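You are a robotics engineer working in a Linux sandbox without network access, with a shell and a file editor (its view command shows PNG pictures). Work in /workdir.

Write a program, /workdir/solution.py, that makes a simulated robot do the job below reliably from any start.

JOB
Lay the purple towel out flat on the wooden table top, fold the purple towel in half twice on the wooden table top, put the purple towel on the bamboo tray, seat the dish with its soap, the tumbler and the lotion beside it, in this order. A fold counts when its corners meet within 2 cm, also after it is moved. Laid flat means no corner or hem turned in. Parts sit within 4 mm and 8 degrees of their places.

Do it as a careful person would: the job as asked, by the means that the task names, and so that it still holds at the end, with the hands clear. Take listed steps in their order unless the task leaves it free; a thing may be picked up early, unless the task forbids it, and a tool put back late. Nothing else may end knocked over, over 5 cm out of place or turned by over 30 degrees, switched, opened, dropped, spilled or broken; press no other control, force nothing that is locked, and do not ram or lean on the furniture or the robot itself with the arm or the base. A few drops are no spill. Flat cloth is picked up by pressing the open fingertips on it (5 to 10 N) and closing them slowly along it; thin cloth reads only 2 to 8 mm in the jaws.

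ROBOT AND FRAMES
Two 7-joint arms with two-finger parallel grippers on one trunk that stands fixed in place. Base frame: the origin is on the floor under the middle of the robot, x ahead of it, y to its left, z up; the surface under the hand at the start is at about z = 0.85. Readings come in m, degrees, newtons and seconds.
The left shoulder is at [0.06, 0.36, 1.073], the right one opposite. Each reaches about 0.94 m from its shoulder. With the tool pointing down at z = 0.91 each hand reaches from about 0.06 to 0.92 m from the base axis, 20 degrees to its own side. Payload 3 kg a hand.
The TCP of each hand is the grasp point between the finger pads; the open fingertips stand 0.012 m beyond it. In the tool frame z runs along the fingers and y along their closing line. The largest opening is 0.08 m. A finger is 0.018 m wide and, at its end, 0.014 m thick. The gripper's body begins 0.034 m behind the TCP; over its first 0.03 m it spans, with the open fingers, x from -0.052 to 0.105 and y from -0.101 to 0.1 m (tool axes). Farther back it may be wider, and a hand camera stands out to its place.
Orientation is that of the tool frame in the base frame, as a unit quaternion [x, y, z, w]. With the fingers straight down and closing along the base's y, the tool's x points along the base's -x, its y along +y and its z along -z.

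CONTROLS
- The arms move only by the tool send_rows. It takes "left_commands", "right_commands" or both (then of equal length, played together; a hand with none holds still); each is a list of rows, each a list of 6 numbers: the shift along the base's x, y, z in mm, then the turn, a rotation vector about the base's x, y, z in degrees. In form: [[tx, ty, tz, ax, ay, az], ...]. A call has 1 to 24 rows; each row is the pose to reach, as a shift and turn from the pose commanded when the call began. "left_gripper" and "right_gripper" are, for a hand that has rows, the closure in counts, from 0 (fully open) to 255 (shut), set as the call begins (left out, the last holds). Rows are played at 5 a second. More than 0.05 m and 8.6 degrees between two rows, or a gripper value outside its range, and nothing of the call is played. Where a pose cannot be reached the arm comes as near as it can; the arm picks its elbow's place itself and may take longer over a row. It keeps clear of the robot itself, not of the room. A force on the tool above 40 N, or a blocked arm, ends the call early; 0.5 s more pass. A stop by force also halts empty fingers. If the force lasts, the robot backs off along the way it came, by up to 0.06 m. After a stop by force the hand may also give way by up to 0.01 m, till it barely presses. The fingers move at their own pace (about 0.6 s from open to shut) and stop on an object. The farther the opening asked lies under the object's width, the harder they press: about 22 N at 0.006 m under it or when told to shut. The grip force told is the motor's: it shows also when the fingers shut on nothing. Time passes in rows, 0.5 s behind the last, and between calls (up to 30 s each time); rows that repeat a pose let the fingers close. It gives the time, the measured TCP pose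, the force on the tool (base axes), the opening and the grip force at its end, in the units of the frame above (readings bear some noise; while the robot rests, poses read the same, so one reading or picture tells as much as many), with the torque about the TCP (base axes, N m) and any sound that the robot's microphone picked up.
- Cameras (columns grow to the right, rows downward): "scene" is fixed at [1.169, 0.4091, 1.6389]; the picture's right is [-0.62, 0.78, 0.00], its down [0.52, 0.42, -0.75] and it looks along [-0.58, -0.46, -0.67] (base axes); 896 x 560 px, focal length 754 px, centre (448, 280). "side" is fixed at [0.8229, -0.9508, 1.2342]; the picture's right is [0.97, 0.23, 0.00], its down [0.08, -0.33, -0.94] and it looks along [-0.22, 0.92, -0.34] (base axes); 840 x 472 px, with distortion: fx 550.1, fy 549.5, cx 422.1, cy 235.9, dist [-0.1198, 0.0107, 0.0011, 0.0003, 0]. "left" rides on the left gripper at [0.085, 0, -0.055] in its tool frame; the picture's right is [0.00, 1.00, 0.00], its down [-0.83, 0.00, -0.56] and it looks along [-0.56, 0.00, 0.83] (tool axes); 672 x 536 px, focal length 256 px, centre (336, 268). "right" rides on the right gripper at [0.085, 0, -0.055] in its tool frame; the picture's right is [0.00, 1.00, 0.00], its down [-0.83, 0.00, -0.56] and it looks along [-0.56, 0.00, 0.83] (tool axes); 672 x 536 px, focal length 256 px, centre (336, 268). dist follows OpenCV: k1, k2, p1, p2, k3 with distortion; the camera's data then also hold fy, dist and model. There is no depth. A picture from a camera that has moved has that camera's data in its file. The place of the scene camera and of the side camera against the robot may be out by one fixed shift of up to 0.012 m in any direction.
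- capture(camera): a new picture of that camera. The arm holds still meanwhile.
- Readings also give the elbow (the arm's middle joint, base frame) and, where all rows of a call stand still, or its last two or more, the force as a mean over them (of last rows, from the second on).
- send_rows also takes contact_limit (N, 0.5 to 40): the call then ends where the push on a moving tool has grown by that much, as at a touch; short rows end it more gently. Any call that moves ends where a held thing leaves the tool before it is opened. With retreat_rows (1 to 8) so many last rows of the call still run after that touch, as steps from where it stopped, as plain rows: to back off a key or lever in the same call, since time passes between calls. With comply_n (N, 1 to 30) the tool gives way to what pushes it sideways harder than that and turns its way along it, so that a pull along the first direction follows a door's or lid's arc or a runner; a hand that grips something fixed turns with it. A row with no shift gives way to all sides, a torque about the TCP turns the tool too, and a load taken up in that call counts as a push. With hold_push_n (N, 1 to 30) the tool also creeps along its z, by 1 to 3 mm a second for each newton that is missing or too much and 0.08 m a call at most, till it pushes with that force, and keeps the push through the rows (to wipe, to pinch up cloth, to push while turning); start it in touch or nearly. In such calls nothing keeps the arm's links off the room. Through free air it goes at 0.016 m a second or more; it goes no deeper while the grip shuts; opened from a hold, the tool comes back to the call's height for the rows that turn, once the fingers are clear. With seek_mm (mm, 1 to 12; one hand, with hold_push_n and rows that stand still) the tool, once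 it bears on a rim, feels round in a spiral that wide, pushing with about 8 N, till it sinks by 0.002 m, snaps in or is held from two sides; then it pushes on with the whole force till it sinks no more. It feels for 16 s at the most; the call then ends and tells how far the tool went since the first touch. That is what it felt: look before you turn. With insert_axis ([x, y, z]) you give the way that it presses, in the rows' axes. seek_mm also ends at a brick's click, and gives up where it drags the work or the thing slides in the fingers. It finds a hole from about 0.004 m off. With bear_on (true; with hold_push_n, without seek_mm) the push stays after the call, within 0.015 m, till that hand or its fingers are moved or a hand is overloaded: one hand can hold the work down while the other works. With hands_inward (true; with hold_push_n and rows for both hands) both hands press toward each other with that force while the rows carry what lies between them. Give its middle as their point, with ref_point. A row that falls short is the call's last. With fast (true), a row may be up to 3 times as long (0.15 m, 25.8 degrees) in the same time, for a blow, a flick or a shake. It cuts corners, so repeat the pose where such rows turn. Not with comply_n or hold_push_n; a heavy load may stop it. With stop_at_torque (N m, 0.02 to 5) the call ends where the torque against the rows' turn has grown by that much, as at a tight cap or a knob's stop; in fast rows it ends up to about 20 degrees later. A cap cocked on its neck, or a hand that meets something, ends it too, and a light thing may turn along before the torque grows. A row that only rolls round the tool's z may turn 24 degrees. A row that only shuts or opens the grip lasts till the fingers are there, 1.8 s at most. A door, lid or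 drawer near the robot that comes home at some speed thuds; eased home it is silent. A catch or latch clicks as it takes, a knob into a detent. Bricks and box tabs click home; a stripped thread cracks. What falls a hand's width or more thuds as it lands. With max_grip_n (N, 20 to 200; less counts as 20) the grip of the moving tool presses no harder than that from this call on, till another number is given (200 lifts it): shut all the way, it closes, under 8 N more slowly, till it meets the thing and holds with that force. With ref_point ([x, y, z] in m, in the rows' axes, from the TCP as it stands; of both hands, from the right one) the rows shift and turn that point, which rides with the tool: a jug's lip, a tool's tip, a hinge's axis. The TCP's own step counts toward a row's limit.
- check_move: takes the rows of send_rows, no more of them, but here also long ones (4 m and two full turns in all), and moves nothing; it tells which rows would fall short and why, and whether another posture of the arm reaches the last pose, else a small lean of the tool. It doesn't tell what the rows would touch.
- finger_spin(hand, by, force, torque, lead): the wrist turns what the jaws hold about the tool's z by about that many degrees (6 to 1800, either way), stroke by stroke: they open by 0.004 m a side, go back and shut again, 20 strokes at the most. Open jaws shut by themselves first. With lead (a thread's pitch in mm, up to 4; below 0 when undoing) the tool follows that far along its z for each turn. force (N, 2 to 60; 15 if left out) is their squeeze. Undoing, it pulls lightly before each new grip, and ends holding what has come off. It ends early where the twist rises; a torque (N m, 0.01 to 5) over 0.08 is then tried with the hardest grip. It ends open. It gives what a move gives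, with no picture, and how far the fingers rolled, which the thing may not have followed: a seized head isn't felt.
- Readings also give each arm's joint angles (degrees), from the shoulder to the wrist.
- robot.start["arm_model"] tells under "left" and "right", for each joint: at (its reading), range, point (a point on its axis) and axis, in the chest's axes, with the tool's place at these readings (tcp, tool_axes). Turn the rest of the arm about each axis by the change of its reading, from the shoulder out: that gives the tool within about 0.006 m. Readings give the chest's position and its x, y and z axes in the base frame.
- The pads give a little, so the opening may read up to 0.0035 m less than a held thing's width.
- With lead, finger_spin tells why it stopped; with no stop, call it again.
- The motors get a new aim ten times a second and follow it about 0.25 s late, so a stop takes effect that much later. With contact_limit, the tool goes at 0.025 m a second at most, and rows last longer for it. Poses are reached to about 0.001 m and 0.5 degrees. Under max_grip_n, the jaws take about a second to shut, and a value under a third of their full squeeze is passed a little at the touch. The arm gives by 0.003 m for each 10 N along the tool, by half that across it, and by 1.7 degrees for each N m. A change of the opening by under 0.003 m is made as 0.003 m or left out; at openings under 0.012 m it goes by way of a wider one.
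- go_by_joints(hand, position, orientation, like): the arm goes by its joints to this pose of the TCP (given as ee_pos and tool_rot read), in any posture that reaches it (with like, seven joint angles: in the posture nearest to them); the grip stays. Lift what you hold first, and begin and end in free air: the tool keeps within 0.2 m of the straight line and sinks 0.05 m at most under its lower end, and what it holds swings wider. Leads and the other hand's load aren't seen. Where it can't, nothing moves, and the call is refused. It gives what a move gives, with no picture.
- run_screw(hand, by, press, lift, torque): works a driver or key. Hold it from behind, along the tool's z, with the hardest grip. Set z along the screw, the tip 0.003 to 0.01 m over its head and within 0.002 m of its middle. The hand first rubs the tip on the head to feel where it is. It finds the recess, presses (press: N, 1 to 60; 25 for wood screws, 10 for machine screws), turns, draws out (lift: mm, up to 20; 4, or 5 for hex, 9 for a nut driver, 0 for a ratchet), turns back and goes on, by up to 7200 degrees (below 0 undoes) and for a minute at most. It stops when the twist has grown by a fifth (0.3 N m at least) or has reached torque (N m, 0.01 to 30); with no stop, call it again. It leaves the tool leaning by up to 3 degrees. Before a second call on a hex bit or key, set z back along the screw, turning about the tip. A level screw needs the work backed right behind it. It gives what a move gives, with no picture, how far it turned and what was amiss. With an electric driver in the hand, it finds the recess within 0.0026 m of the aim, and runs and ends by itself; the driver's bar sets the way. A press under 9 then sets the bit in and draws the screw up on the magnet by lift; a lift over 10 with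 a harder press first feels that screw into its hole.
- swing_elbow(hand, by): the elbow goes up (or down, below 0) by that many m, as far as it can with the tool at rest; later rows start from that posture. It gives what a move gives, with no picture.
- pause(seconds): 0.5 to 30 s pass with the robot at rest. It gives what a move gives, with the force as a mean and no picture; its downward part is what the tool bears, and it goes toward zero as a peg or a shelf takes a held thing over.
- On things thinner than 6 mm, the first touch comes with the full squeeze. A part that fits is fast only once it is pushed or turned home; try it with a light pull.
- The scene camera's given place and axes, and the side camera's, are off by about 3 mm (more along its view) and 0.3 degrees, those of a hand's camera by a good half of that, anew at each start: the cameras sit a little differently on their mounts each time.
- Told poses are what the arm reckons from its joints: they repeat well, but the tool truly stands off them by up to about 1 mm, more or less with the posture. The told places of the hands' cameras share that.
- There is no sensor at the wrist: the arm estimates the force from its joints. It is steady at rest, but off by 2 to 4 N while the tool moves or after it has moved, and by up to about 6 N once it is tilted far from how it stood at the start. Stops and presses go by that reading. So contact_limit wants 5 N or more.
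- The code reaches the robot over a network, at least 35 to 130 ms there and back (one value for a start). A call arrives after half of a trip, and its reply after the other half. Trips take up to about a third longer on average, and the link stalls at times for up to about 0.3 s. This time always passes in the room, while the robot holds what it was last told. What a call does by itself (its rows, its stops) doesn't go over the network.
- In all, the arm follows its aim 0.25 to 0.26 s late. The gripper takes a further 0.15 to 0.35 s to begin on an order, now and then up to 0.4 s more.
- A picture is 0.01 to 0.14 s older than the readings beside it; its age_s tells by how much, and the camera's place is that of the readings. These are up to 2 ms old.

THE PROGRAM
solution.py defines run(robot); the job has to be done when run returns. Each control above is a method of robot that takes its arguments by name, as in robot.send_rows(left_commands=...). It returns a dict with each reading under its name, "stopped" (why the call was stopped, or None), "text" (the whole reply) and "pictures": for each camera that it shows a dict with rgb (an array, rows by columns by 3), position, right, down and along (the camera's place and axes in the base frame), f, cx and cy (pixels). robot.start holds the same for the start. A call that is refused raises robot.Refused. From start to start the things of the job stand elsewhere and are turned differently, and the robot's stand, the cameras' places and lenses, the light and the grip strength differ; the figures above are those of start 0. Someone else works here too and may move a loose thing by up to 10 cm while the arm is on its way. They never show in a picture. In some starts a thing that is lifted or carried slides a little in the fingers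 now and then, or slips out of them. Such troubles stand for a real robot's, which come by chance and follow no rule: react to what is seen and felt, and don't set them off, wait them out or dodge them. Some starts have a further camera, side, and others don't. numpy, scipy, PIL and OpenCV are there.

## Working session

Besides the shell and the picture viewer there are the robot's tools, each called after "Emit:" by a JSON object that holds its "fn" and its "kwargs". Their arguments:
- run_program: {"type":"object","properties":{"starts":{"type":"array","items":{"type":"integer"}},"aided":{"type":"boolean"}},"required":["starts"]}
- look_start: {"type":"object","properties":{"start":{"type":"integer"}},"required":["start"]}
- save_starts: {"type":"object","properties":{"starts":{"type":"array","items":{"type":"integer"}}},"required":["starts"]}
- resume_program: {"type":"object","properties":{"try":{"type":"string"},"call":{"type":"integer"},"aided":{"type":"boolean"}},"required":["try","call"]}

Start 0 reads:
time: 0.0
left_ee_pos: [0.5576, 0.1554, 1.1256]
left_tool_rot: [-0.003, 1.0, -0.001, -0.001]
left_wrist_force: [0.2, 0.1, -0.1]
left_torque: [-0.02, -0.02, -0.01]
left_opening: 0.08
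left_grasp_force: 0.0
left_joint angles: [17.5, -3.6, 4.7, 114.7, 0.5, 69.0, 22.2]
left_elbow: [0.1169, 0.3349, 1.394]
right_ee_pos: [0.5515, -0.4148, 1.1628]
right_tool_rot: [-0.001, 1.0, 0.0, -0.001]
right_wrist_force: [0.1, 0.2, 0.0]
right_torque: [-0.01, 0.02, -0.01]
right_opening: 0.08
right_grasp_force: 0.0
right_joint angles: [-6.5, -12.0, 0.1, 118.4, 0.0, 73.7, -6.5]
right_elbow: [0.075, -0.362, 1.3989]
chest position: [0.0002, -0.0002, 1.073]
chest axes: [[1.0, 0.0, 0.0], [0.0, 1.0, 0.0], [0.0, 0.0, 1.0]]
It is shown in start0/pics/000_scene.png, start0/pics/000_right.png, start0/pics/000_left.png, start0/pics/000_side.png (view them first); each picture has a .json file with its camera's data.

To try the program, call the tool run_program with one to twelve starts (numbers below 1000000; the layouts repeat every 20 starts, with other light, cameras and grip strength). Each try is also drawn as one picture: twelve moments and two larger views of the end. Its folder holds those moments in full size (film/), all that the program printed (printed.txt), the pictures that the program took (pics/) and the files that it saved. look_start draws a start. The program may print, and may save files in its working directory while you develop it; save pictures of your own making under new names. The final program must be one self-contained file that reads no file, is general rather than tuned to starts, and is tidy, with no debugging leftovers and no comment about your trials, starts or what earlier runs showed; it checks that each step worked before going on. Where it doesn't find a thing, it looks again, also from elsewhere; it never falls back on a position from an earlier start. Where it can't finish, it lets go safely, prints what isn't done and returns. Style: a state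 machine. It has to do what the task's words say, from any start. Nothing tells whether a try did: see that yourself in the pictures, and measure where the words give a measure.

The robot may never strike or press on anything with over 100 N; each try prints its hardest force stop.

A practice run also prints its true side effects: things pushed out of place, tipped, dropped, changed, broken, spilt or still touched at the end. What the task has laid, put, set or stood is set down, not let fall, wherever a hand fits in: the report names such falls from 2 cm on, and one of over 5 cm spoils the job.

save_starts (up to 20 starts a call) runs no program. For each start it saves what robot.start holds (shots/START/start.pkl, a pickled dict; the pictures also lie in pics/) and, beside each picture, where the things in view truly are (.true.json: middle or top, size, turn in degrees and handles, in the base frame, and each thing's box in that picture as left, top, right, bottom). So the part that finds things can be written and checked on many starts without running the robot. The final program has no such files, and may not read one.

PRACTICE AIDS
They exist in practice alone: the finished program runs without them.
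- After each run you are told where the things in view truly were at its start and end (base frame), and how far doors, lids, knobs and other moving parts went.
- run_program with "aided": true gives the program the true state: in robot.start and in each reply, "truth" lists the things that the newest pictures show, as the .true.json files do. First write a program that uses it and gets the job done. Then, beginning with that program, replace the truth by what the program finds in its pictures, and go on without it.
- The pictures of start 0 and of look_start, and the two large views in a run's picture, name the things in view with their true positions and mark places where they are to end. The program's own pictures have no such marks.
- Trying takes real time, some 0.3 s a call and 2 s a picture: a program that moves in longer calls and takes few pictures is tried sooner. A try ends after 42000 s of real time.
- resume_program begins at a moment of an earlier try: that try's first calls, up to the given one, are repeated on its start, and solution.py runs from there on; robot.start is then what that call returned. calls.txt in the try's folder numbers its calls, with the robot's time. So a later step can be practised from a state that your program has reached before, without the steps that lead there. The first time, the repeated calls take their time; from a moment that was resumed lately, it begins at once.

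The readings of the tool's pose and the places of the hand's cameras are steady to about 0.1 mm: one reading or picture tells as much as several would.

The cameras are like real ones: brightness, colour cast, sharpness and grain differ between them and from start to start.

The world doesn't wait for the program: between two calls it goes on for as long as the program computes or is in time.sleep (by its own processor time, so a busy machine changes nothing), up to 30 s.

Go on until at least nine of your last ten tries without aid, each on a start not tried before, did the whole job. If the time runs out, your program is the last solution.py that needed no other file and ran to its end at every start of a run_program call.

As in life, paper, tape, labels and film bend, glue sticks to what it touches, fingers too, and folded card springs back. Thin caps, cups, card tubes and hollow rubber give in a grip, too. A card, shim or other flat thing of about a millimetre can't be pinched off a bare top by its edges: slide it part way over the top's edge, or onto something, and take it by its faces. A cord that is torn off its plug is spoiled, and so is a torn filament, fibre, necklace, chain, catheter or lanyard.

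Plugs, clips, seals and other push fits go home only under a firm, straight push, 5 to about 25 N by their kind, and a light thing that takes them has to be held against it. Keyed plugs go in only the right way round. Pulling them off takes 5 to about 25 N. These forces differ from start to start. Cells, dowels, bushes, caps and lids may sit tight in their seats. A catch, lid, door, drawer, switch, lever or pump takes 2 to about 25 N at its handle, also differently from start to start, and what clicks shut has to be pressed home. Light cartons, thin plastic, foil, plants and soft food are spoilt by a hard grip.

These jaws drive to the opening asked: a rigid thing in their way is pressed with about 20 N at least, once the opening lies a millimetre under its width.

```bash
cd /workdir; ls -laR . | head -50; cat start0/pics/*.json; nproc; free -g; python3 -V; pip list 2>/dev/null
```

```text
.:
total 16
drwxr-xr-x  4 agent agent 4096 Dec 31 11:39 .
drwxr-xr-x 22 root  root  4096 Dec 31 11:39 ..
drwxr-xr-x  2 agent agent 4096 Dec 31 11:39 pics
drwxr-xr-x  3 agent agent 4096 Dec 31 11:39 start0

./pics:
total 8
drwxr-xr-x 2 agent agent 4096 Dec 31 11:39 .
drwxr-xr-x 4 agent agent 4096 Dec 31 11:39 ..

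./start0:
total 12
drwxr-xr-x 3 agent agent 4096 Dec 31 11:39 .
drwxr-xr-x 4 agent agent 4096 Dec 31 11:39 ..
drwxr-xr-x 2 agent agent 4096 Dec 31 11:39 pics

./start0/pics:
total 2296
drwxr-xr-x 2 agent agent   4096 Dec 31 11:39 .
drwxr-xr-x 3 agent agent   4096 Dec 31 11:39 ..
-rw-r--r-- 1 agent agent    197 Jan  1  1970 000_left.json
-rw-r--r-- 1 agent agent 551313 Jan  1  1970 000_left.png
-rw-r--r-- 1 agent agent    197 Jan  1  1970 000_right.json
-rw-r--r-- 1 agent agent 525073 Jan  1  1970 000_right.png
-rw-r--r-- 1 agent agent    197 Jan  1  1970 000_scene.json
-rw-r--r-- 1 agent agent 684995 Jan  1  1970 000_scene.png
-rw-r--r-- 1 agent agent    274 Jan  1  1970 000_side.json
-rw-r--r-- 1 agent agent 553789 Jan  1  1970 000_side.png
{"position": [0.4725, 0.1565, 1.1804], "right": [-0.0044, 1.0, -0.0044], "down": [0.8281, 0.0061, 0.5605], "along": [0.5605, -0.0012, -0.8281], "f": 256.3, "cx": 336.0, "cy": 268.0, "age_s": 0.028}{"position": [0.4663, -0.4155, 1.2181], "right": [-0.0018, 1.0, -0.002], "down": [0.8281, 0.0026, 0.5605], "along": [0.5605, -0.0008, -0.8281], "f": 256.3, "cx": 336.0, "cy": 268.0, "age_s": 0.024}{"position": [1.169, 0.4091, 1.6389], "right": [-0.6228, 0.7823, 0.0], "down": [0.5214, 0.4151, -0.7456], "along": [-0.5833, -0.4644, -0.6664], "f": 753.5, "cx": 448.0, "cy": 280.0, "age_s": 0.072}{"position": [0.8229, -0.9508, 1.2342], "right": [0.9728, 0.2317, 0.0], "down": [0.078, -0.3276, -0.9416], "along": [-0.2181, 0.916, -0.3368], "f": 550.1, "cx": 422.1, "cy": 235.9, "fy": 549.5, "dist": [-0.1198, 0.0107, 0.0011, 0.0003, 0], "model": "radial", "age_s": 0.121}2
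               total        used        free      shared  buff/cache   available
Mem:               3           0           3           0           0           3
Swap:              0           0           0
Python 3.13.15
```

View /workdir/start0/pics/000_scene.png

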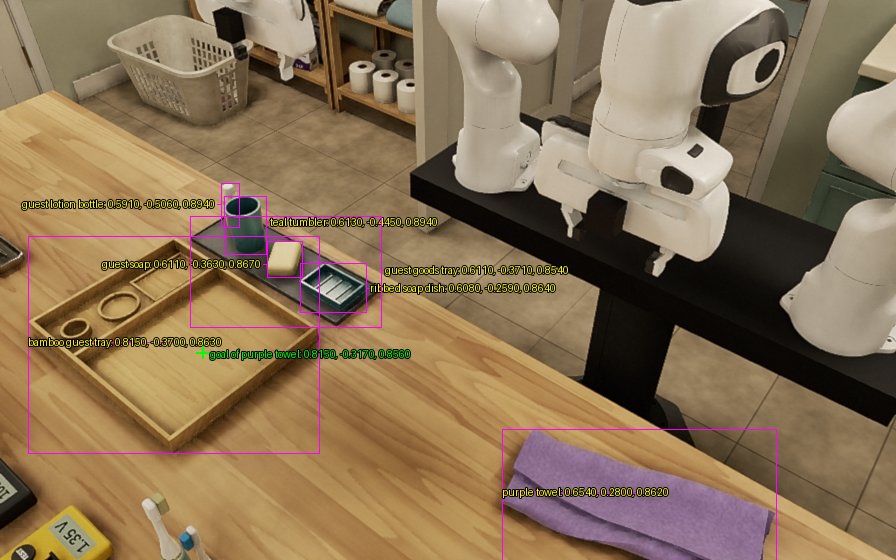

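View /workdir/start0/pics/000_right.png

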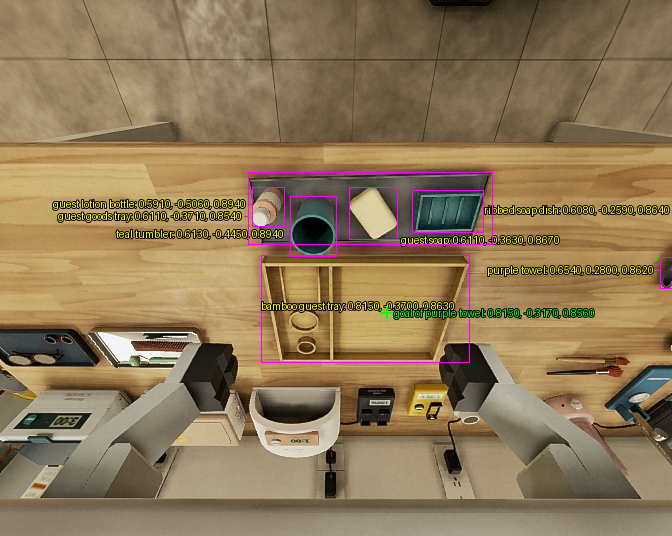

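View /workdir/start0/pics/000_left.png

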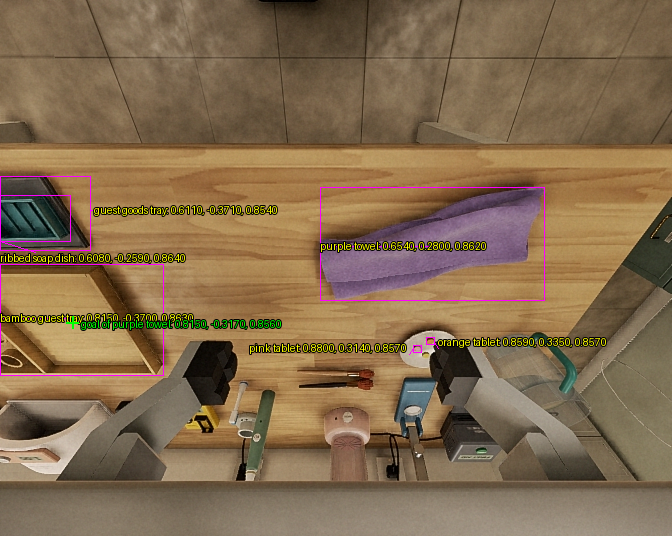

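View /workdir/start0/pics/000_side.png

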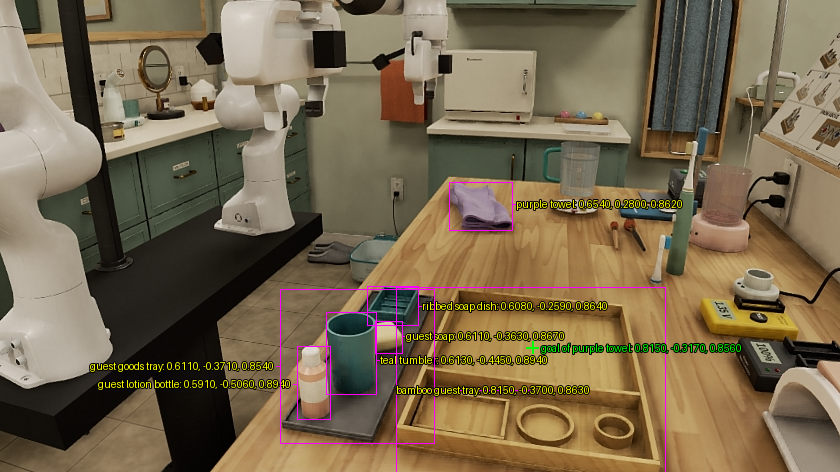

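Emit:
{"fn": "save_starts", "kwargs": {"starts": [0,1,2,3,4,5,6,7,8,9,10,11,12,13,14,15,16,17,18,19]}}

```text
shots/0: start.pkl, pics/000_scene.true.json, pics/000_right.true.json, pics/000_left.true.json, pics/000_side.true.json
shots/1: start.pkl, pics/000_scene.true.json, pics/000_right.true.json, pics/000_left.true.json, pics/000_side.true.json
shots/2: start.pkl, pics/000_scene.true.json, pics/000_right.true.json, pics/000_left.true.json, pics/000_side.true.json
shots/3: start.pkl, pics/000_scene.true.json, pics/000_right.true.json, pics/000_left.true.json, pics/000_side.true.json
shots/4: start.pkl, pics/000_scene.true.json, pics/000_right.true.json, pics/000_left.true.json, pics/000_side.true.json
shots/5: start.pkl, pics/000_scene.true.json, pics/000_right.true.json, pics/000_left.true.json, pics/000_side.true.json
shots/6: start.pkl, pics/000_scene.true.json, pics/000_right.true.json, pics/000_left.true.json, pics/000_side.true.json
shots/7: start.pkl, pics/000_scene.true.json, pics/000_right.true.json, pics/000_left.true.json, pics/000_side.true.json
shots/8: start.pkl, pics/000_scene.true.json, pics/000_right.true.json, pics/000_left.true.json, pics/000_side.true.json
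shots/9: start.pkl, pics/000_scene.true.json, pics/000_right.true.json, pics/000_left.true.json, pics/000_side.true.json
shots/10: start.pkl, pics/000_scene.true.json, pics/000_right.true.json, pics/000_left.true.json, pics/000_side.true.json
shots/11: start.pkl, pics/000_scene.true.json, pics/000_right.true.json, pics/000_left.true.json, pics/000_side.true.json
shots/12: start.pkl, pics/000_scene.true.json, pics/000_right.true.json, pics/000_left.true.json, pics/000_side.true.json
shots/13: start.pkl, pics/000_scene.true.json, pics/000_right.true.json, pics/000_left.true.json, pics/000_side.true.json
shots/14: start.pkl, pics/000_scene.true.json, pics/000_right.true.json, pics/000_left.true.json, pics/000_side.true.json
shots/15: start.pkl, pics/000_scene.true.json, pics/000_right.true.json, pics/000_left.true.json, pics/000_side.true.json
shots/16: start.pkl, pics/000_scene.true.json, pics/000_right.true.json, pics/000_left.true.json, pics/000_side.true.json
shots/17: start.pkl, pics/000_scene.true.json, pics/000_right.true.json, pics/000_left.true.json, pics/000_side.true.json
shots/18: start.pkl, pics/000_scene.true.json, pics/000_right.true.json, pics/000_left.true.json, pics/000_side.true.json
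shots/19: start.pkl, pics/000_scene.true.json, pics/000_right.true.json, pics/000_left.true.json, pics/000_side.true.json
```

```bash
cd /workdir; mkdir -p dev; cat > dev/summ.py <<'E'
import json,pickle,numpy as np,sys,glob
for i in range(20):
    s=pickle.load(open(f'shots/{i}/start.pkl','rb'))
    T={}
    for f in glob.glob(f'shots/{i}/pics/*.true.json'):
        for t in json.load(open(f))['things']: T[t['name']]=t
    print('==',i,list(s['pictures']),s['left_ee_pos'],s['right_ee_pos'],s['chest position'],s['pictures']['scene']['position'], s['pictures']['left']['f'],s['pictures']['right']['f'])
    for n,t in T.items():
        t={k:v for k,v in t.items() if k not in('name','box','tilt','foot_top_z','corners')}
        print('   ',n,*[f'{k}={v}'.replace(' ','') for k,v in t.items()])
E
python3 dev/summ.py
```

```text
== 0 ['scene', 'right', 'left', 'side'] [0.5576, 0.1554, 1.1256] [0.5515, -0.4148, 1.1628] [0.0002, -0.0002, 1.073] [1.169  0.4091 1.6389] 256.3 256.3
    purple towel centre=[0.654,0.28,0.862] top_z=0.884 own_corners=[[0.699,0.144,0.853],[0.707,0.143,0.871],[0.661,0.422,0.877],[0.587,0.414,0.853]] lies_open=0.31
    wooden table top top=[0.935,-0.3,0.85] size=[1.78,0.8] yaw=-90.0
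    bamboo tray top=[0.815,-0.317,0.856] size=[0.21,0.236] yaw=-90.0
    ribbed soap dish centre=[0.608,-0.259,0.864] size=[0.056,0.084,0.018] yaw=1.0
    guest soap centre=[0.611,-0.363,0.867] size=[0.044,0.068,0.024] yaw=-54.0
    teal tumbler centre=[0.613,-0.445,0.894] size=[0.056,0.056,0.078] yaw=-89.0
    guest lotion bottle centre=[0.591,-0.506,0.894] size=[0.03,0.03,0.078] yaw=-99.0
    guest goods tray centre=[0.611,-0.371,0.854] size=[0.33,0.1,0.009] yaw=-89.0
    bamboo guest tray centre=[0.815,-0.37,0.863] size=[0.33,0.25,0.026] yaw=-90.0
    orange tablet centre=[0.859,0.335,0.857] size=[0.015,0.015,0.006] yaw=90.0
    pink tablet centre=[0.88,0.314,0.857] size=[0.015,0.015,0.006] yaw=90.0
== 1 ['scene', 'right', 'left', 'side'] [0.5688, 0.2737, 1.1535] [0.5389, -0.2524, 1.184] [-0.0001, -0.0, 1.0729] [ 0.3666 -0.6901  1.52  ] 256.3 256.3
    purple towel centre=[0.501,0.351,0.862] top_z=0.884 own_corners=[[0.514,0.209,0.853],[0.521,0.206,0.871],[0.54,0.489,0.878],[0.466,0.497,0.853]] lies_open=0.31
    wooden table top top=[0.835,-0.15,0.85] size=[1.78,0.8] yaw=-90.0
    bamboo tray top=[0.715,-0.166,0.856] size=[0.21,0.236] yaw=-90.0
    ribbed soap dish centre=[0.516,-0.126,0.864] size=[0.056,0.084,0.018] yaw=-2.0
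    guest soap centre=[0.513,-0.23,0.867] size=[0.044,0.068,0.024] yaw=-57.0
    teal tumbler centre=[0.51,-0.312,0.894] size=[0.056,0.056,0.078] yaw=-92.0
    guest lotion bottle centre=[0.508,-0.378,0.894] size=[0.03,0.03,0.078] yaw=-92.0
    guest goods tray centre=[0.512,-0.238,0.854] size=[0.33,0.1,0.009] yaw=-92.0
    bamboo guest tray centre=[0.715,-0.22,0.863] size=[0.33,0.25,0.026] yaw=-90.0
    pink tablet centre=[0.78,0.464,0.857] size=[0.015,0.015,0.006] yaw=90.0
    orange tablet centre=[0.759,0.485,0.857] size=[0.015,0.015,0.006] yaw=90.0
    worn brush head centre=[0.948,0.15,1.043] size=[0.018,0.022,0.084] yaw=-90.0
    foundation brush centre=[0.86,0.307,0.857] size=[0.163,0.014,0.014] yaw=87.0
    tablet dish centre=[0.78,0.485,0.857] size=[0.11,0.107,0.014] yaw=90.0
    yellow tablet centre=[0.801,0.485,0.857] size=[0.015,0.015,0.006] yaw=90.0
    white tablet centre=[0.78,0.506,0.857] size=[0.015,0.015,0.006] yaw=90.0
== 2 ['scene', 'right', 'left', 'side'] [0.6463, 0.1059, 1.1666] [0.4818, -0.3837, 1.1396] [0.0001, -0.0, 1.0729] [ 1.17   -0.0119  1.6773] 256.3 256.3
    purple towel centre=[0.507,0.228,0.862] top_z=0.884 own_corners=[[0.495,0.086,0.853],[0.501,0.082,0.871],[0.569,0.357,0.877],[0.498,0.378,0.853]] lies_open=0.31
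    wooden table top top=[0.785,-0.3,0.85] size=[1.78,0.8] yaw=-90.0
    bamboo tray top=[0.665,-0.316,0.856] size=[0.21,0.236] yaw=-90.0
    ribbed soap dish centre=[0.46,-0.247,0.864] size=[0.056,0.084,0.018] yaw=1.0
    guest soap centre=[0.462,-0.351,0.867] size=[0.044,0.068,0.024] yaw=-54.0
    teal tumbler centre=[0.447,-0.441,0.894] size=[0.056,0.056,0.078] yaw=179.0
    guest lotion bottle centre=[0.465,-0.499,0.894] size=[0.03,0.03,0.078] yaw=-89.0
    guest goods tray centre=[0.462,-0.359,0.854] size=[0.33,0.1,0.009] yaw=-89.0
    worn brush head centre=[0.898,0.0,1.043] size=[0.018,0.022,0.084] yaw=-90.0
    bamboo guest tray centre=[0.665,-0.37,0.863] size=[0.33,0.25,0.026] yaw=-90.0
    toothbrush button centre=[0.885,0.0,0.95] handles=[[0.883,0.0,0.95]] moves=slides axis=[1.0,0.0,0.0] now=-0.0 shut_open=[0.0,0.003]
    foundation brush centre=[0.81,0.157,0.857] size=[0.163,0.014,0.014] yaw=87.0
    electric toothbrush centre=[0.9,0.0,0.925] size=[0.031,0.031,0.15] yaw=-90.0
    powder brush centre=[0.85,0.157,0.86] size=[0.163,0.021,0.021] yaw=94.0
    new brush head centre=[0.862,-0.05,0.892] size=[0.018,0.022,0.084] yaw=90.0
    pink tablet centre=[0.73,0.314,0.857] size=[0.015,0.015,0.006] yaw=90.0
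== 3 ['scene', 'right', 'left', 'side'] [0.651, 0.2008, 1.1583] [0.5117, -0.2391, 1.1136] [-0.0, 0.0002, 1.073] [1.1599 0.4902 2.0542] 256.3 256.3
    purple towel centre=[0.565,0.33,0.862] top_z=0.884 own_corners=[[0.61,0.194,0.853],[0.617,0.193,0.871],[0.572,0.473,0.877],[0.498,0.464,0.853]] lies_open=0.31
    wooden table top top=[0.835,-0.2,0.85] size=[1.78,0.8] yaw=-90.0
    bamboo tray top=[0.715,-0.216,0.856] size=[0.21,0.236] yaw=-90.0
    ribbed soap dish centre=[0.519,-0.174,0.864] size=[0.056,0.084,0.018] yaw=-2.0
    guest soap centre=[0.515,-0.278,0.867] size=[0.044,0.068,0.024] yaw=-57.0
    teal tumbler centre=[0.512,-0.36,0.894] size=[0.056,0.056,0.078] yaw=-92.0
    guest lotion bottle centre=[0.51,-0.426,0.894] size=[0.03,0.03,0.078] yaw=-92.0
    guest goods tray centre=[0.515,-0.286,0.854] size=[0.33,0.1,0.009] yaw=-92.0
    bamboo guest tray centre=[0.715,-0.27,0.863] size=[0.33,0.25,0.026] yaw=-90.0
    worn brush head centre=[0.948,0.1,1.043] size=[0.018,0.022,0.084] yaw=-90.0
    toothbrush button centre=[0.935,0.1,0.95] handles=[[0.933,0.1,0.95]] moves=slides axis=[1.0,0.0,0.0] now=-0.0 shut_open=[0.0,0.003]
    foundation brush centre=[0.86,0.257,0.857] size=[0.163,0.014,0.014] yaw=87.0
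    pink tablet centre=[0.78,0.414,0.857] size=[0.015,0.015,0.006] yaw=90.0
    powder brush centre=[0.9,0.257,0.86] size=[0.163,0.021,0.021] yaw=94.0
    electric toothbrush centre=[0.95,0.1,0.925] size=[0.031,0.031,0.15] yaw=-90.0
    orange tablet centre=[0.759,0.435,0.857] size=[0.015,0.015,0.006] yaw=90.0
== 4 ['scene', 'right', 'left', 'side'] [0.5571, 0.2909, 1.151] [0.5232, -0.2672, 1.1854] [0.0, -0.0001, 1.0731] [ 0.8372 -0.6077  1.6026] 256.3 256.3
    purple towel centre=[0.613,0.349,0.862] top_z=0.884 own_corners=[[0.589,0.208,0.853],[0.595,0.204,0.871],[0.686,0.472,0.877],[0.616,0.499,0.853]] lies_open=0.31
    wooden table top top=[0.885,-0.15,0.85] size=[1.78,0.8] yaw=-90.0
    bamboo tray top=[0.765,-0.166,0.856] size=[0.21,0.236] yaw=-90.0
    ribbed soap dish centre=[0.556,-0.118,0.864] size=[0.056,0.084,0.018] yaw=-3.0
    guest soap centre=[0.551,-0.222,0.867] size=[0.044,0.068,0.024] yaw=-58.0
    teal tumbler centre=[0.547,-0.304,0.894] size=[0.056,0.056,0.078] yaw=-93.0
    guest lotion bottle centre=[0.543,-0.37,0.894] size=[0.03,0.03,0.078] yaw=-93.0
    guest goods tray centre=[0.55,-0.23,0.854] size=[0.33,0.1,0.009] yaw=-93.0
    bamboo guest tray centre=[0.765,-0.22,0.863] size=[0.33,0.25,0.026] yaw=-90.0
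    orange tablet centre=[0.809,0.485,0.857] size=[0.015,0.015,0.006] yaw=90.0
    pink tablet centre=[0.83,0.464,0.857] size=[0.015,0.015,0.006] yaw=90.0
    tablet dish centre=[0.83,0.485,0.857] size=[0.11,0.107,0.014] yaw=90.0
== 5 ['scene', 'right', 'left', 'side'] [0.5731, 0.2808, 1.1298] [0.6428, -0.1972, 1.1371] [-0.0, -0.0, 1.0729] [1.0558 0.6006 1.6828] 256.3 256.3
    purple towel centre=[0.672,0.428,0.862] top_z=0.884 own_corners=[[0.669,0.285,0.853],[0.676,0.282,0.871],[0.726,0.561,0.878],[0.654,0.577,0.853]] lies_open=0.31
    wooden table top top=[0.885,-0.1,0.85] size=[1.78,0.8] yaw=-90.0
    bamboo tray top=[0.765,-0.116,0.856] size=[0.21,0.236] yaw=-90.0
    ribbed soap dish centre=[0.546,-0.081,0.864] size=[0.056,0.084,0.018] yaw=4.0
    guest soap centre=[0.554,-0.185,0.867] size=[0.044,0.068,0.024] yaw=-51.0
    teal tumbler centre=[0.561,-0.267,0.894] size=[0.056,0.056,0.078] yaw=-86.0
    guest lotion bottle centre=[0.566,-0.332,0.894] size=[0.03,0.03,0.078] yaw=-86.0
    guest goods tray centre=[0.555,-0.193,0.854] size=[0.33,0.1,0.009] yaw=-86.0
    bamboo guest tray centre=[0.765,-0.17,0.863] size=[0.33,0.25,0.026] yaw=-90.0
    foundation brush centre=[0.91,0.357,0.857] size=[0.163,0.014,0.014] yaw=87.0
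    orange tablet centre=[0.809,0.535,0.857] size=[0.015,0.015,0.006] yaw=90.0
    worn brush head centre=[0.998,0.2,1.043] size=[0.018,0.022,0.084] yaw=-90.0
    pink tablet centre=[0.83,0.514,0.857] size=[0.015,0.015,0.006] yaw=90.0
== 6 ['scene', 'right', 'left', 'side'] [0.5504, 0.1938, 1.1231] [0.5544, -0.1859, 1.1657] [-0.0, 0.0002, 1.073] [1.0547 0.4183 1.6966] 256.3 256.3
    purple towel centre=[0.517,0.452,0.862] top_z=0.884 own_corners=[[0.513,0.309,0.853],[0.519,0.306,0.871],[0.573,0.584,0.878],[0.5,0.601,0.853]] lies_open=0.3
    wooden table top top=[0.785,-0.15,0.85] size=[1.78,0.8] yaw=-90.0
    bamboo tray top=[0.665,-0.167,0.856] size=[0.21,0.236] yaw=-90.0
    ribbed soap dish centre=[0.47,-0.107,0.864] size=[0.056,0.084,0.018] yaw=-5.0
    guest soap centre=[0.462,-0.211,0.867] size=[0.044,0.068,0.024] yaw=-60.0
    teal tumbler centre=[0.455,-0.293,0.894] size=[0.056,0.056,0.078] yaw=-95.0
    guest lotion bottle centre=[0.45,-0.358,0.894] size=[0.03,0.03,0.078] yaw=-95.0
    guest goods tray centre=[0.461,-0.219,0.854] size=[0.33,0.1,0.009] yaw=-95.0
    bamboo guest tray centre=[0.665,-0.22,0.863] size=[0.33,0.25,0.026] yaw=-90.0
    worn brush head centre=[0.898,0.15,1.043] size=[0.018,0.022,0.084] yaw=-90.0
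    toothbrush button centre=[0.885,0.15,0.95] handles=[[0.883,0.15,0.95]] moves=slides axis=[1.0,0.0,0.0] now=-0.0 shut_open=[0.0,0.003]
    foundation brush centre=[0.81,0.307,0.857] size=[0.163,0.014,0.014] yaw=87.0
    new brush head centre=[0.862,0.1,0.892] size=[0.018,0.022,0.084] yaw=90.0
    electric toothbrush centre=[0.9,0.15,0.925] size=[0.031,0.031,0.15] yaw=-90.0
    powder brush centre=[0.85,0.307,0.86] size=[0.163,0.021,0.021] yaw=94.0
    pink tablet centre=[0.73,0.464,0.857] size=[0.015,0.015,0.006] yaw=90.0
== 7 ['scene', 'right', 'left', 'side'] [0.5105, 0.1699, 1.1494] [0.5902, -0.3177, 1.1625] [0.0, -0.0001, 1.0729] [1.323  0.1595 1.5081] 256.3 256.3
    purple towel centre=[0.584,0.321,0.862] top_z=0.884 own_corners=[[0.658,0.198,0.853],[0.665,0.199,0.871],[0.56,0.462,0.877],[0.49,0.437,0.853]] lies_open=0.31
    wooden table top top=[0.835,-0.25,0.85] size=[1.78,0.8] yaw=-90.0
    bamboo tray top=[0.715,-0.266,0.856] size=[0.21,0.236] yaw=-90.0
    ribbed soap dish centre=[0.494,-0.233,0.864] size=[0.056,0.084,0.018] yaw=3.0
    guest soap centre=[0.501,-0.337,0.867] size=[0.044,0.068,0.024] yaw=-52.0
    teal tumbler centre=[0.506,-0.419,0.894] size=[0.056,0.056,0.078] yaw=-87.0
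    guest lotion bottle centre=[0.51,-0.484,0.894] size=[0.03,0.03,0.078] yaw=-87.0
    guest goods tray centre=[0.501,-0.345,0.854] size=[0.33,0.1,0.009] yaw=-87.0
    bamboo guest tray centre=[0.715,-0.32,0.863] size=[0.33,0.25,0.026] yaw=-90.0
    orange tablet centre=[0.759,0.385,0.857] size=[0.015,0.015,0.006] yaw=90.0
    pink tablet centre=[0.78,0.364,0.857] size=[0.015,0.015,0.006] yaw=90.0
== 8 ['scene', 'right', 'left', 'side'] [0.5827, 0.2373, 1.1086] [0.6017, -0.287, 1.1578] [0.0001, -0.0002, 1.0729] [1.4078 0.7118 1.7382] 256.3 256.3
    purple towel centre=[0.601,0.437,0.862] top_z=0.884 own_corners=[[0.604,0.294,0.853],[0.611,0.291,0.871],[0.65,0.571,0.878],[0.577,0.585,0.853]] lies_open=0.31
    wooden table top top=[0.835,-0.15,0.85] size=[1.78,0.8] yaw=-90.0
    bamboo tray top=[0.715,-0.167,0.856] size=[0.21,0.236] yaw=-90.0
    ribbed soap dish centre=[0.515,-0.108,0.864] size=[0.056,0.084,0.018] yaw=0.0
    guest soap centre=[0.515,-0.212,0.867] size=[0.044,0.068,0.024] yaw=-55.0
    teal tumbler centre=[0.515,-0.294,0.894] size=[0.056,0.056,0.078] yaw=-90.0
    guest lotion bottle centre=[0.543,-0.358,0.894] size=[0.03,0.03,0.078] yaw=152.0
    guest goods tray centre=[0.515,-0.22,0.854] size=[0.33,0.1,0.009] yaw=-90.0
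    bamboo guest tray centre=[0.715,-0.22,0.863] size=[0.33,0.25,0.026] yaw=-90.0
    foundation brush centre=[0.86,0.307,0.857] size=[0.163,0.014,0.014] yaw=87.0
    worn brush head centre=[0.948,0.15,1.043] size=[0.018,0.022,0.084] yaw=-90.0
    pink tablet centre=[0.78,0.464,0.857] size=[0.015,0.015,0.006] yaw=90.0
    orange tablet centre=[0.759,0.485,0.857] size=[0.015,0.015,0.006] yaw=90.0
    toothbrush button centre=[0.935,0.15,0.95] handles=[[0.933,0.15,0.95]] moves=slides axis=[1.0,0.0,0.0] now=-0.0 shut_open=[0.0,0.003]
    tablet dish centre=[0.78,0.485,0.857] size=[0.11,0.107,0.014] yaw=90.0
    powder brush centre=[0.9,0.307,0.86] size=[0.163,0.021,0.021] yaw=94.0
== 9 ['scene', 'right', 'left', 'side'] [0.5369, 0.1805, 1.1423] [0.6198, -0.222, 1.166] [-0.0001, -0.0001, 1.073] [1.23   0.5099 2.0178] 256.3 256.3
    purple towel centre=[0.596,0.427,0.862] top_z=0.884 own_corners=[[0.64,0.291,0.853],[0.647,0.29,0.871],[0.604,0.57,0.877],[0.53,0.561,0.853]] lies_open=0.31
    wooden table top top=[0.835,-0.15,0.85] size=[1.78,0.8] yaw=-90.0
    bamboo tray top=[0.715,-0.166,0.856] size=[0.21,0.236] yaw=-90.0
    ribbed soap dish centre=[0.506,-0.125,0.864] size=[0.056,0.084,0.018] yaw=-1.0
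    guest soap centre=[0.505,-0.229,0.867] size=[0.044,0.068,0.024] yaw=-56.0
    teal tumbler centre=[0.504,-0.311,0.894] size=[0.056,0.056,0.078] yaw=-91.0
    guest lotion bottle centre=[0.503,-0.377,0.894] size=[0.03,0.03,0.078] yaw=-91.0
    bamboo guest tray centre=[0.715,-0.22,0.863] size=[0.33,0.25,0.026] yaw=-90.0
    guest goods tray centre=[0.505,-0.237,0.854] size=[0.33,0.1,0.009] yaw=-91.0
    worn brush head centre=[0.948,0.15,1.043] size=[0.018,0.022,0.084] yaw=-90.0
    toothbrush button centre=[0.935,0.15,0.95] handles=[[0.933,0.15,0.95]] moves=slides axis=[1.0,0.0,0.0] now=-0.0 shut_open=[0.0,0.003]
== 10 ['scene', 'right', 'left', 'side'] [0.6176, 0.2696, 1.1293] [0.5182, -0.3087, 1.19] [-0.0, 0.0, 1.0729] [1.1458 0.0072 1.7428] 256.3 256.3
    purple towel centre=[0.566,0.369,0.862] top_z=0.884 own_corners=[[0.611,0.233,0.853],[0.618,0.232,0.871],[0.573,0.512,0.878],[0.499,0.503,0.853]] lies_open=0.31
    wooden table top top=[0.835,-0.2,0.85] size=[1.78,0.8] yaw=-90.0
    bamboo tray top=[0.715,-0.216,0.856] size=[0.21,0.236] yaw=-90.0
    ribbed soap dish centre=[0.512,-0.153,0.864] size=[0.056,0.084,0.018] yaw=-3.0
    guest soap centre=[0.506,-0.257,0.867] size=[0.044,0.068,0.024] yaw=-58.0
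    teal tumbler centre=[0.501,-0.339,0.894] size=[0.056,0.056,0.078] yaw=-93.0
    guest lotion bottle centre=[0.497,-0.405,0.894] size=[0.03,0.03,0.078] yaw=-93.0
    guest goods tray centre=[0.505,-0.265,0.854] size=[0.33,0.1,0.009] yaw=-93.0
    pink tablet centre=[0.78,0.414,0.857] size=[0.015,0.015,0.006] yaw=90.0
    orange tablet centre=[0.759,0.435,0.857] size=[0.015,0.015,0.006] yaw=90.0
    tablet dish centre=[0.78,0.435,0.857] size=[0.11,0.107,0.014] yaw=90.0
    foundation brush centre=[0.86,0.257,0.857] size=[0.163,0.014,0.014] yaw=87.0
    yellow tablet centre=[0.801,0.435,0.857] size=[0.015,0.015,0.006] yaw=90.0
    white tablet centre=[0.78,0.456,0.857] size=[0.015,0.015,0.006] yaw=90.0
    worn brush head centre=[0.948,0.1,1.043] size=[0.018,0.022,0.084] yaw=-90.0
    bamboo guest tray centre=[0.715,-0.27,0.863] size=[0.33,0.25,0.026] yaw=-90.0
== 11 ['scene', 'right', 'left', 'side'] [0.5781, 0.1219, 1.0988] [0.5202, -0.3733, 1.1222] [-0.0001, 0.0, 1.0731] [1.0373 0.5074 1.5282] 256.3 256.3
    purple towel centre=[0.547,0.232,0.862] top_z=0.884 own_corners=[[0.593,0.096,0.853],[0.601,0.095,0.871],[0.553,0.375,0.878],[0.479,0.365,0.853]] lies_open=0.31
    wooden table top top=[0.785,-0.3,0.85] size=[1.78,0.8] yaw=-90.0
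    bamboo tray top=[0.665,-0.317,0.856] size=[0.21,0.236] yaw=-90.0
    ribbed soap dish centre=[0.467,-0.257,0.864] size=[0.056,0.084,0.018] yaw=-3.0
    guest soap centre=[0.461,-0.36,0.867] size=[0.044,0.068,0.024] yaw=-58.0
    teal tumbler centre=[0.457,-0.442,0.894] size=[0.056,0.056,0.078] yaw=-93.0
    guest lotion bottle centre=[0.453,-0.508,0.894] size=[0.03,0.03,0.078] yaw=-93.0
    guest goods tray centre=[0.461,-0.368,0.854] size=[0.33,0.1,0.009] yaw=-93.0
    bamboo guest tray centre=[0.665,-0.37,0.863] size=[0.33,0.25,0.026] yaw=-90.0
    foundation brush centre=[0.81,0.157,0.857] size=[0.163,0.014,0.014] yaw=87.0
    pink tablet centre=[0.73,0.314,0.857] size=[0.015,0.015,0.006] yaw=90.0
    worn brush head centre=[0.898,0.0,1.043] size=[0.018,0.022,0.084] yaw=-90.0
    orange tablet centre=[0.709,0.335,0.857] size=[0.015,0.015,0.006] yaw=90.0
    tablet dish centre=[0.73,0.335,0.857] size=[0.11,0.107,0.014] yaw=90.0
    toothbrush button centre=[0.885,0.0,0.95] handles=[[0.883,0.0,0.95]] moves=slides axis=[1.0,0.0,0.0] now=-0.0 shut_open=[0.0,0.003]
    powder brush centre=[0.85,0.157,0.86] size=[0.163,0.021,0.021] yaw=94.0
== 12 ['scene', 'right', 'left', 'side'] [0.5733, 0.3317, 1.1616] [0.5503, -0.2225, 1.1714] [0.0001, -0.0, 1.073] [1.2512 0.1742 1.7332] 256.3 256.3
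    purple towel centre=[0.683,0.444,0.862] top_z=0.884 own_corners=[[0.679,0.301,0.853],[0.686,0.298,0.871],[0.738,0.576,0.878],[0.666,0.593,0.853]] lies_open=0.31
    wooden table top top=[0.935,-0.1,0.85] size=[1.78,0.8] yaw=-90.0
    bamboo tray top=[0.815,-0.117,0.856] size=[0.21,0.236] yaw=-90.0
    ribbed soap dish centre=[0.617,-0.063,0.864] size=[0.056,0.084,0.018] yaw=-3.0
    guest soap centre=[0.611,-0.167,0.867] size=[0.044,0.068,0.024] yaw=-58.0
    teal tumbler centre=[0.606,-0.249,0.894] size=[0.056,0.056,0.078] yaw=-93.0
    guest lotion bottle centre=[0.603,-0.315,0.894] size=[0.03,0.03,0.078] yaw=-93.0
    guest goods tray centre=[0.61,-0.175,0.854] size=[0.33,0.1,0.009] yaw=-93.0
    bamboo guest tray centre=[0.815,-0.17,0.863] size=[0.33,0.25,0.026] yaw=-90.0
== 13 ['scene', 'right', 'left', 'side'] [0.6708, 0.1794, 1.1252] [0.5076, -0.2965, 1.1851] [0.0001, 0.0002, 1.073] [1.046  0.35   1.7023] 256.3 256.3
    purple towel centre=[0.53,0.363,0.862] top_z=0.884 own_corners=[[0.511,0.222,0.853],[0.517,0.217,0.871],[0.599,0.489,0.877],[0.529,0.513,0.853]] lies_open=0.31
    wooden table top top=[0.785,-0.2,0.85] size=[1.78,0.8] yaw=-90.0
    bamboo tray top=[0.665,-0.217,0.856] size=[0.21,0.236] yaw=-90.0
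    ribbed soap dish centre=[0.443,-0.162,0.864] size=[0.056,0.084,0.018] yaw=2.0
    guest soap centre=[0.44,-0.243,0.867] size=[0.044,0.068,0.024] yaw=98.0
    teal tumbler centre=[0.449,-0.348,0.894] size=[0.056,0.056,0.078] yaw=-88.0
    guest lotion bottle centre=[0.444,-0.42,0.894] size=[0.03,0.03,0.078] yaw=-165.0
    worn brush head centre=[0.898,0.1,1.043] size=[0.018,0.022,0.084] yaw=-90.0
    toothbrush button centre=[0.885,0.1,0.95] handles=[[0.883,0.1,0.95]] moves=slides axis=[1.0,0.0,0.0] now=-0.0 shut_open=[0.0,0.003]
    foundation brush centre=[0.81,0.257,0.857] size=[0.163,0.014,0.014] yaw=87.0
    electric toothbrush centre=[0.9,0.1,0.925] size=[0.031,0.031,0.15] yaw=-90.0
    new brush head centre=[0.862,0.05,0.892] size=[0.018,0.022,0.084] yaw=90.0
    powder brush centre=[0.85,0.257,0.86] size=[0.163,0.021,0.021] yaw=94.0
    guest goods tray centre=[0.447,-0.274,0.854] size=[0.33,0.1,0.009] yaw=-88.0
    pink tablet centre=[0.73,0.414,0.857] size=[0.015,0.015,0.006] yaw=90.0
    bamboo guest tray centre=[0.665,-0.27,0.863] size=[0.33,0.25,0.026] yaw=-90.0
== 14 ['scene', 'right', 'left', 'side'] [0.5075, 0.0927, 1.1468] [0.5067, -0.3225, 1.1205] [-0.0, 0.0, 1.073] [1.1078 0.5365 1.5772] 256.3 256.3
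    purple towel centre=[0.607,0.227,0.862] top_z=0.884 own_corners=[[0.652,0.091,0.853],[0.659,0.09,0.871],[0.614,0.369,0.877],[0.54,0.361,0.853]] lies_open=0.31
    wooden table top top=[0.885,-0.25,0.85] size=[1.78,0.8] yaw=-90.0
    bamboo tray top=[0.765,-0.267,0.856] size=[0.21,0.236] yaw=-90.0
    ribbed soap dish centre=[0.545,-0.21,0.864] size=[0.056,0.084,0.018] yaw=2.0
    guest soap centre=[0.549,-0.314,0.867] size=[0.044,0.068,0.024] yaw=-53.0
    teal tumbler centre=[0.552,-0.396,0.894] size=[0.056,0.056,0.078] yaw=-88.0
    guest lotion bottle centre=[0.554,-0.461,0.894] size=[0.03,0.03,0.078] yaw=-88.0
    guest goods tray centre=[0.549,-0.322,0.854] size=[0.33,0.1,0.009] yaw=-88.0
    bamboo guest tray centre=[0.765,-0.32,0.863] size=[0.33,0.25,0.026] yaw=-90.0
== 15 ['scene', 'right', 'left', 'side'] [0.5169, 0.1953, 1.1559] [0.4948, -0.2431, 1.1348] [0.0, -0.0002, 1.073] [1.0659 0.4378 1.7124] 256.3 256.3
    purple towel centre=[0.568,0.354,0.862] top_z=0.884 own_corners=[[0.584,0.212,0.853],[0.591,0.209,0.871],[0.604,0.492,0.878],[0.53,0.499,0.853]] lies_open=0.31
    wooden table top top=[0.835,-0.15,0.85] size=[1.78,0.8] yaw=-90.0
    bamboo tray top=[0.715,-0.166,0.856] size=[0.21,0.236] yaw=-90.0
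    ribbed soap dish centre=[0.516,-0.114,0.864] size=[0.056,0.084,0.018] yaw=-1.0
    guest soap centre=[0.514,-0.218,0.867] size=[0.044,0.068,0.024] yaw=-56.0
    teal tumbler centre=[0.513,-0.3,0.894] size=[0.056,0.056,0.078] yaw=-91.0
    guest lotion bottle centre=[0.513,-0.366,0.894] size=[0.03,0.03,0.078] yaw=-91.0
    guest goods tray centre=[0.514,-0.226,0.854] size=[0.33,0.1,0.009] yaw=-91.0
    bamboo guest tray centre=[0.715,-0.22,0.863] size=[0.33,0.25,0.026] yaw=-90.0
    worn brush head centre=[0.948,0.15,1.043] size=[0.018,0.022,0.084] yaw=-90.0
== 16 ['scene', 'right', 'left', 'side'] [0.5443, 0.295, 1.1735] [0.5889, -0.2383, 1.1499] [0.0, -0.0001, 1.073] [1.0371 0.5416 1.6987] 256.3 256.3
    purple towel centre=[0.628,0.323,0.862] top_z=0.884 own_corners=[[0.635,0.181,0.853],[0.642,0.177,0.871],[0.673,0.459,0.878],[0.599,0.47,0.853]] lies_open=0.31
    wooden table top top=[0.885,-0.15,0.85] size=[1.78,0.8] yaw=-90.0
    bamboo tray top=[0.765,-0.166,0.856] size=[0.21,0.236] yaw=-90.0
    ribbed soap dish centre=[0.552,-0.128,0.864] size=[0.056,0.084,0.018] yaw=-2.0
    guest soap centre=[0.548,-0.232,0.867] size=[0.044,0.068,0.024] yaw=-57.0
    teal tumbler centre=[0.544,-0.314,0.894] size=[0.056,0.056,0.078] yaw=-92.0
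    guest lotion bottle centre=[0.542,-0.38,0.894] size=[0.03,0.03,0.078] yaw=-92.0
    guest goods tray centre=[0.547,-0.24,0.854] size=[0.33,0.1,0.009] yaw=-92.0
    bamboo guest tray centre=[0.765,-0.22,0.863] size=[0.33,0.25,0.026] yaw=-90.0
== 17 ['scene', 'right', 'left', 'side'] [0.5735, 0.1923, 1.1221] [0.6098, -0.313, 1.166] [0.0, 0.0001, 1.0731] [1.3373 0.0536 1.6592] 256.3 256.3
    purple towel centre=[0.706,0.242,0.862] top_z=0.884 own_corners=[[0.727,0.101,0.853],[0.734,0.098,0.871],[0.737,0.382,0.878],[0.663,0.386,0.853]] lies_open=0.31
    wooden table top top=[0.935,-0.25,0.85] size=[1.78,0.8] yaw=-90.0
    bamboo tray top=[0.815,-0.266,0.856] size=[0.21,0.236] yaw=-90.0
    ribbed soap dish centre=[0.62,-0.235,0.864] size=[0.056,0.084,0.018] yaw=-2.0
    guest soap centre=[0.617,-0.339,0.867] size=[0.044,0.068,0.024] yaw=-57.0
    teal tumbler centre=[0.614,-0.421,0.894] size=[0.056,0.056,0.078] yaw=-92.0
    guest lotion bottle centre=[0.611,-0.487,0.894] size=[0.03,0.03,0.078] yaw=-92.0
    guest goods tray centre=[0.616,-0.347,0.854] size=[0.33,0.1,0.009] yaw=-92.0
    bamboo guest tray centre=[0.815,-0.32,0.863] size=[0.33,0.25,0.026] yaw=-90.0
    orange tablet centre=[0.859,0.385,0.857] size=[0.015,0.015,0.006] yaw=90.0
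    pink tablet centre=[0.88,0.364,0.857] size=[0.015,0.015,0.006] yaw=90.0
== 18 ['scene', 'right', 'left', 'side'] [0.4614, 0.2879, 1.1158] [0.5601, -0.1808, 1.1255] [-0.0002, -0.0, 1.073] [0.9413 0.5191 1.7534] 256.3 256.3
    purple towel centre=[0.548,0.47,0.862] top_z=0.884 own_corners=[[0.604,0.338,0.853],[0.611,0.338,0.871],[0.543,0.613,0.877],[0.471,0.598,0.853]] lies_open=0.31
    wooden table top top=[0.785,-0.1,0.85] size=[1.78,0.8] yaw=-90.0
    bamboo tray top=[0.665,-0.116,0.856] size=[0.21,0.236] yaw=-90.0
    ribbed soap dish centre=[0.459,-0.057,0.864] size=[0.056,0.084,0.018] yaw=-4.0
    guest soap centre=[0.453,-0.16,0.867] size=[0.044,0.068,0.024] yaw=-59.0
    teal tumbler centre=[0.447,-0.242,0.894] size=[0.056,0.056,0.078] yaw=-94.0
    guest lotion bottle centre=[0.443,-0.308,0.894] size=[0.03,0.03,0.078] yaw=-94.0
    bamboo guest tray centre=[0.665,-0.17,0.863] size=[0.33,0.25,0.026] yaw=-90.0
    guest goods tray centre=[0.452,-0.168,0.854] size=[0.33,0.1,0.009] yaw=-94.0
    orange tablet centre=[0.709,0.535,0.857] size=[0.015,0.015,0.006] yaw=90.0
    pink tablet centre=[0.73,0.514,0.857] size=[0.015,0.015,0.006] yaw=90.0
    foundation brush centre=[0.81,0.357,0.857] size=[0.163,0.014,0.014] yaw=87.0
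    tablet dish centre=[0.73,0.535,0.857] size=[0.11,0.107,0.014] yaw=90.0
== 19 ['scene', 'right', 'left', 'side'] [0.5961, 0.2199, 1.1703] [0.4809, -0.2487, 1.0952] [-0.0, 0.0001, 1.0726] [1.0852 0.2265 1.757 ] 256.3 256.3
    purple towel centre=[0.624,0.351,0.862] top_z=0.884 own_corners=[[0.624,0.208,0.853],[0.631,0.205,0.871],[0.676,0.484,0.878],[0.602,0.499,0.853]] lies_open=0.31
    wooden table top top=[0.835,-0.2,0.85] size=[1.78,0.8] yaw=-90.0
    bamboo tray top=[0.715,-0.217,0.856] size=[0.21,0.236] yaw=-90.0
    ribbed soap dish centre=[0.494,-0.182,0.864] size=[0.056,0.084,0.018] yaw=0.0
    guest soap centre=[0.495,-0.286,0.867] size=[0.044,0.068,0.024] yaw=-55.0
    teal tumbler centre=[0.495,-0.368,0.894] size=[0.056,0.056,0.078] yaw=-90.0
    guest lotion bottle centre=[0.495,-0.434,0.894] size=[0.03,0.03,0.078] yaw=-90.0
    guest goods tray centre=[0.495,-0.294,0.854] size=[0.33,0.1,0.009] yaw=-90.0
    bamboo guest tray centre=[0.715,-0.27,0.863] size=[0.33,0.25,0.026] yaw=-90.0
    worn brush head centre=[0.948,0.1,1.043] size=[0.018,0.022,0.084] yaw=-90.0
    foundation brush centre=[0.86,0.257,0.857] size=[0.163,0.014,0.014] yaw=87.0
    pink tablet centre=[0.78,0.414,0.857] size=[0.015,0.015,0.006] yaw=90.0
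    orange tablet centre=[0.759,0.435,0.857] size=[0.015,0.015,0.006] yaw=90.0
    toothbrush button centre=[0.935,0.1,0.95] handles=[[0.933,0.1,0.95]] moves=slides axis=[1.0,0.0,0.0] now=-0.0 shut_open=[0.0,0.003]
    tablet dish centre=[0.78,0.435,0.857] size=[0.11,0.107,0.014] yaw=90.0
    yellow tablet centre=[0.801,0.435,0.857] size=[0.015,0.015,0.006] yaw=90.0
```

```bash
cd /workdir; cat > dev/mont.py <<'E'
import sys,cv2,numpy as np
def mont(ims,cols,w=None,labels=None):
    out=[]
    for k,im in enumerate(ims):
        if isinstance(im,str): im=cv2.imread(im)
        if im is None: im=np.zeros((100,100,3),np.uint8)
        if im.ndim==2: im=cv2.cvtColor(im,cv2.COLOR_GRAY2BGR)
        if w: im=cv2.resize(im,(w,int(im.shape[0]*w/im.shape[1])),interpolation=cv2.INTER_AREA if w<im.shape[1] else cv2.INTER_CUBIC)
        im=im.copy()
        if labels: 
            cv2.putText(im,str(labels[k]),(4,18),0,0.55,(0,0,0),3);cv2.putText(im,str(labels[k]),(4,18),0,0.55,(0,255,255),1)
        out.append(im)
    H=max(i.shape[0] for i in out);W=max(i.shape[1] for i in out)
    rows=(len(out)+cols-1)//cols
    M=np.zeros((H*rows,W*cols,3),np.uint8)
    for k,im in enumerate(out):
        M[k//cols*H:k//cols*H+im.shape[0],k%cols*W:k%cols*W+im.shape[1]]=im
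    return M
if __name__=='__main__':
    o,cols,w=sys.argv[1],int(sys.argv[2]),int(sys.argv[3])
    fs=sys.argv[4:]
    cv2.imwrite(o,mont(fs,cols,w,['/'.join(f.split('/')[-3::2]) for f in fs]))
E
python3 dev/mont.py /tmp/m1.png 4 480 $(for i in $(seq 0 19); do echo shots/$i/pics/000_scene.png; done)
python3 dev/mont.py /tmp/m2.png 5 400 $(for i in $(seq 0 19); do echo shots/$i/pics/000_left.png; done)
python3 dev/mont.py /tmp/m3.png 5 400 $(for i in $(seq 0 19); do echo shots/$i/pics/000_right.png; done)
```

```text
(no output)
```

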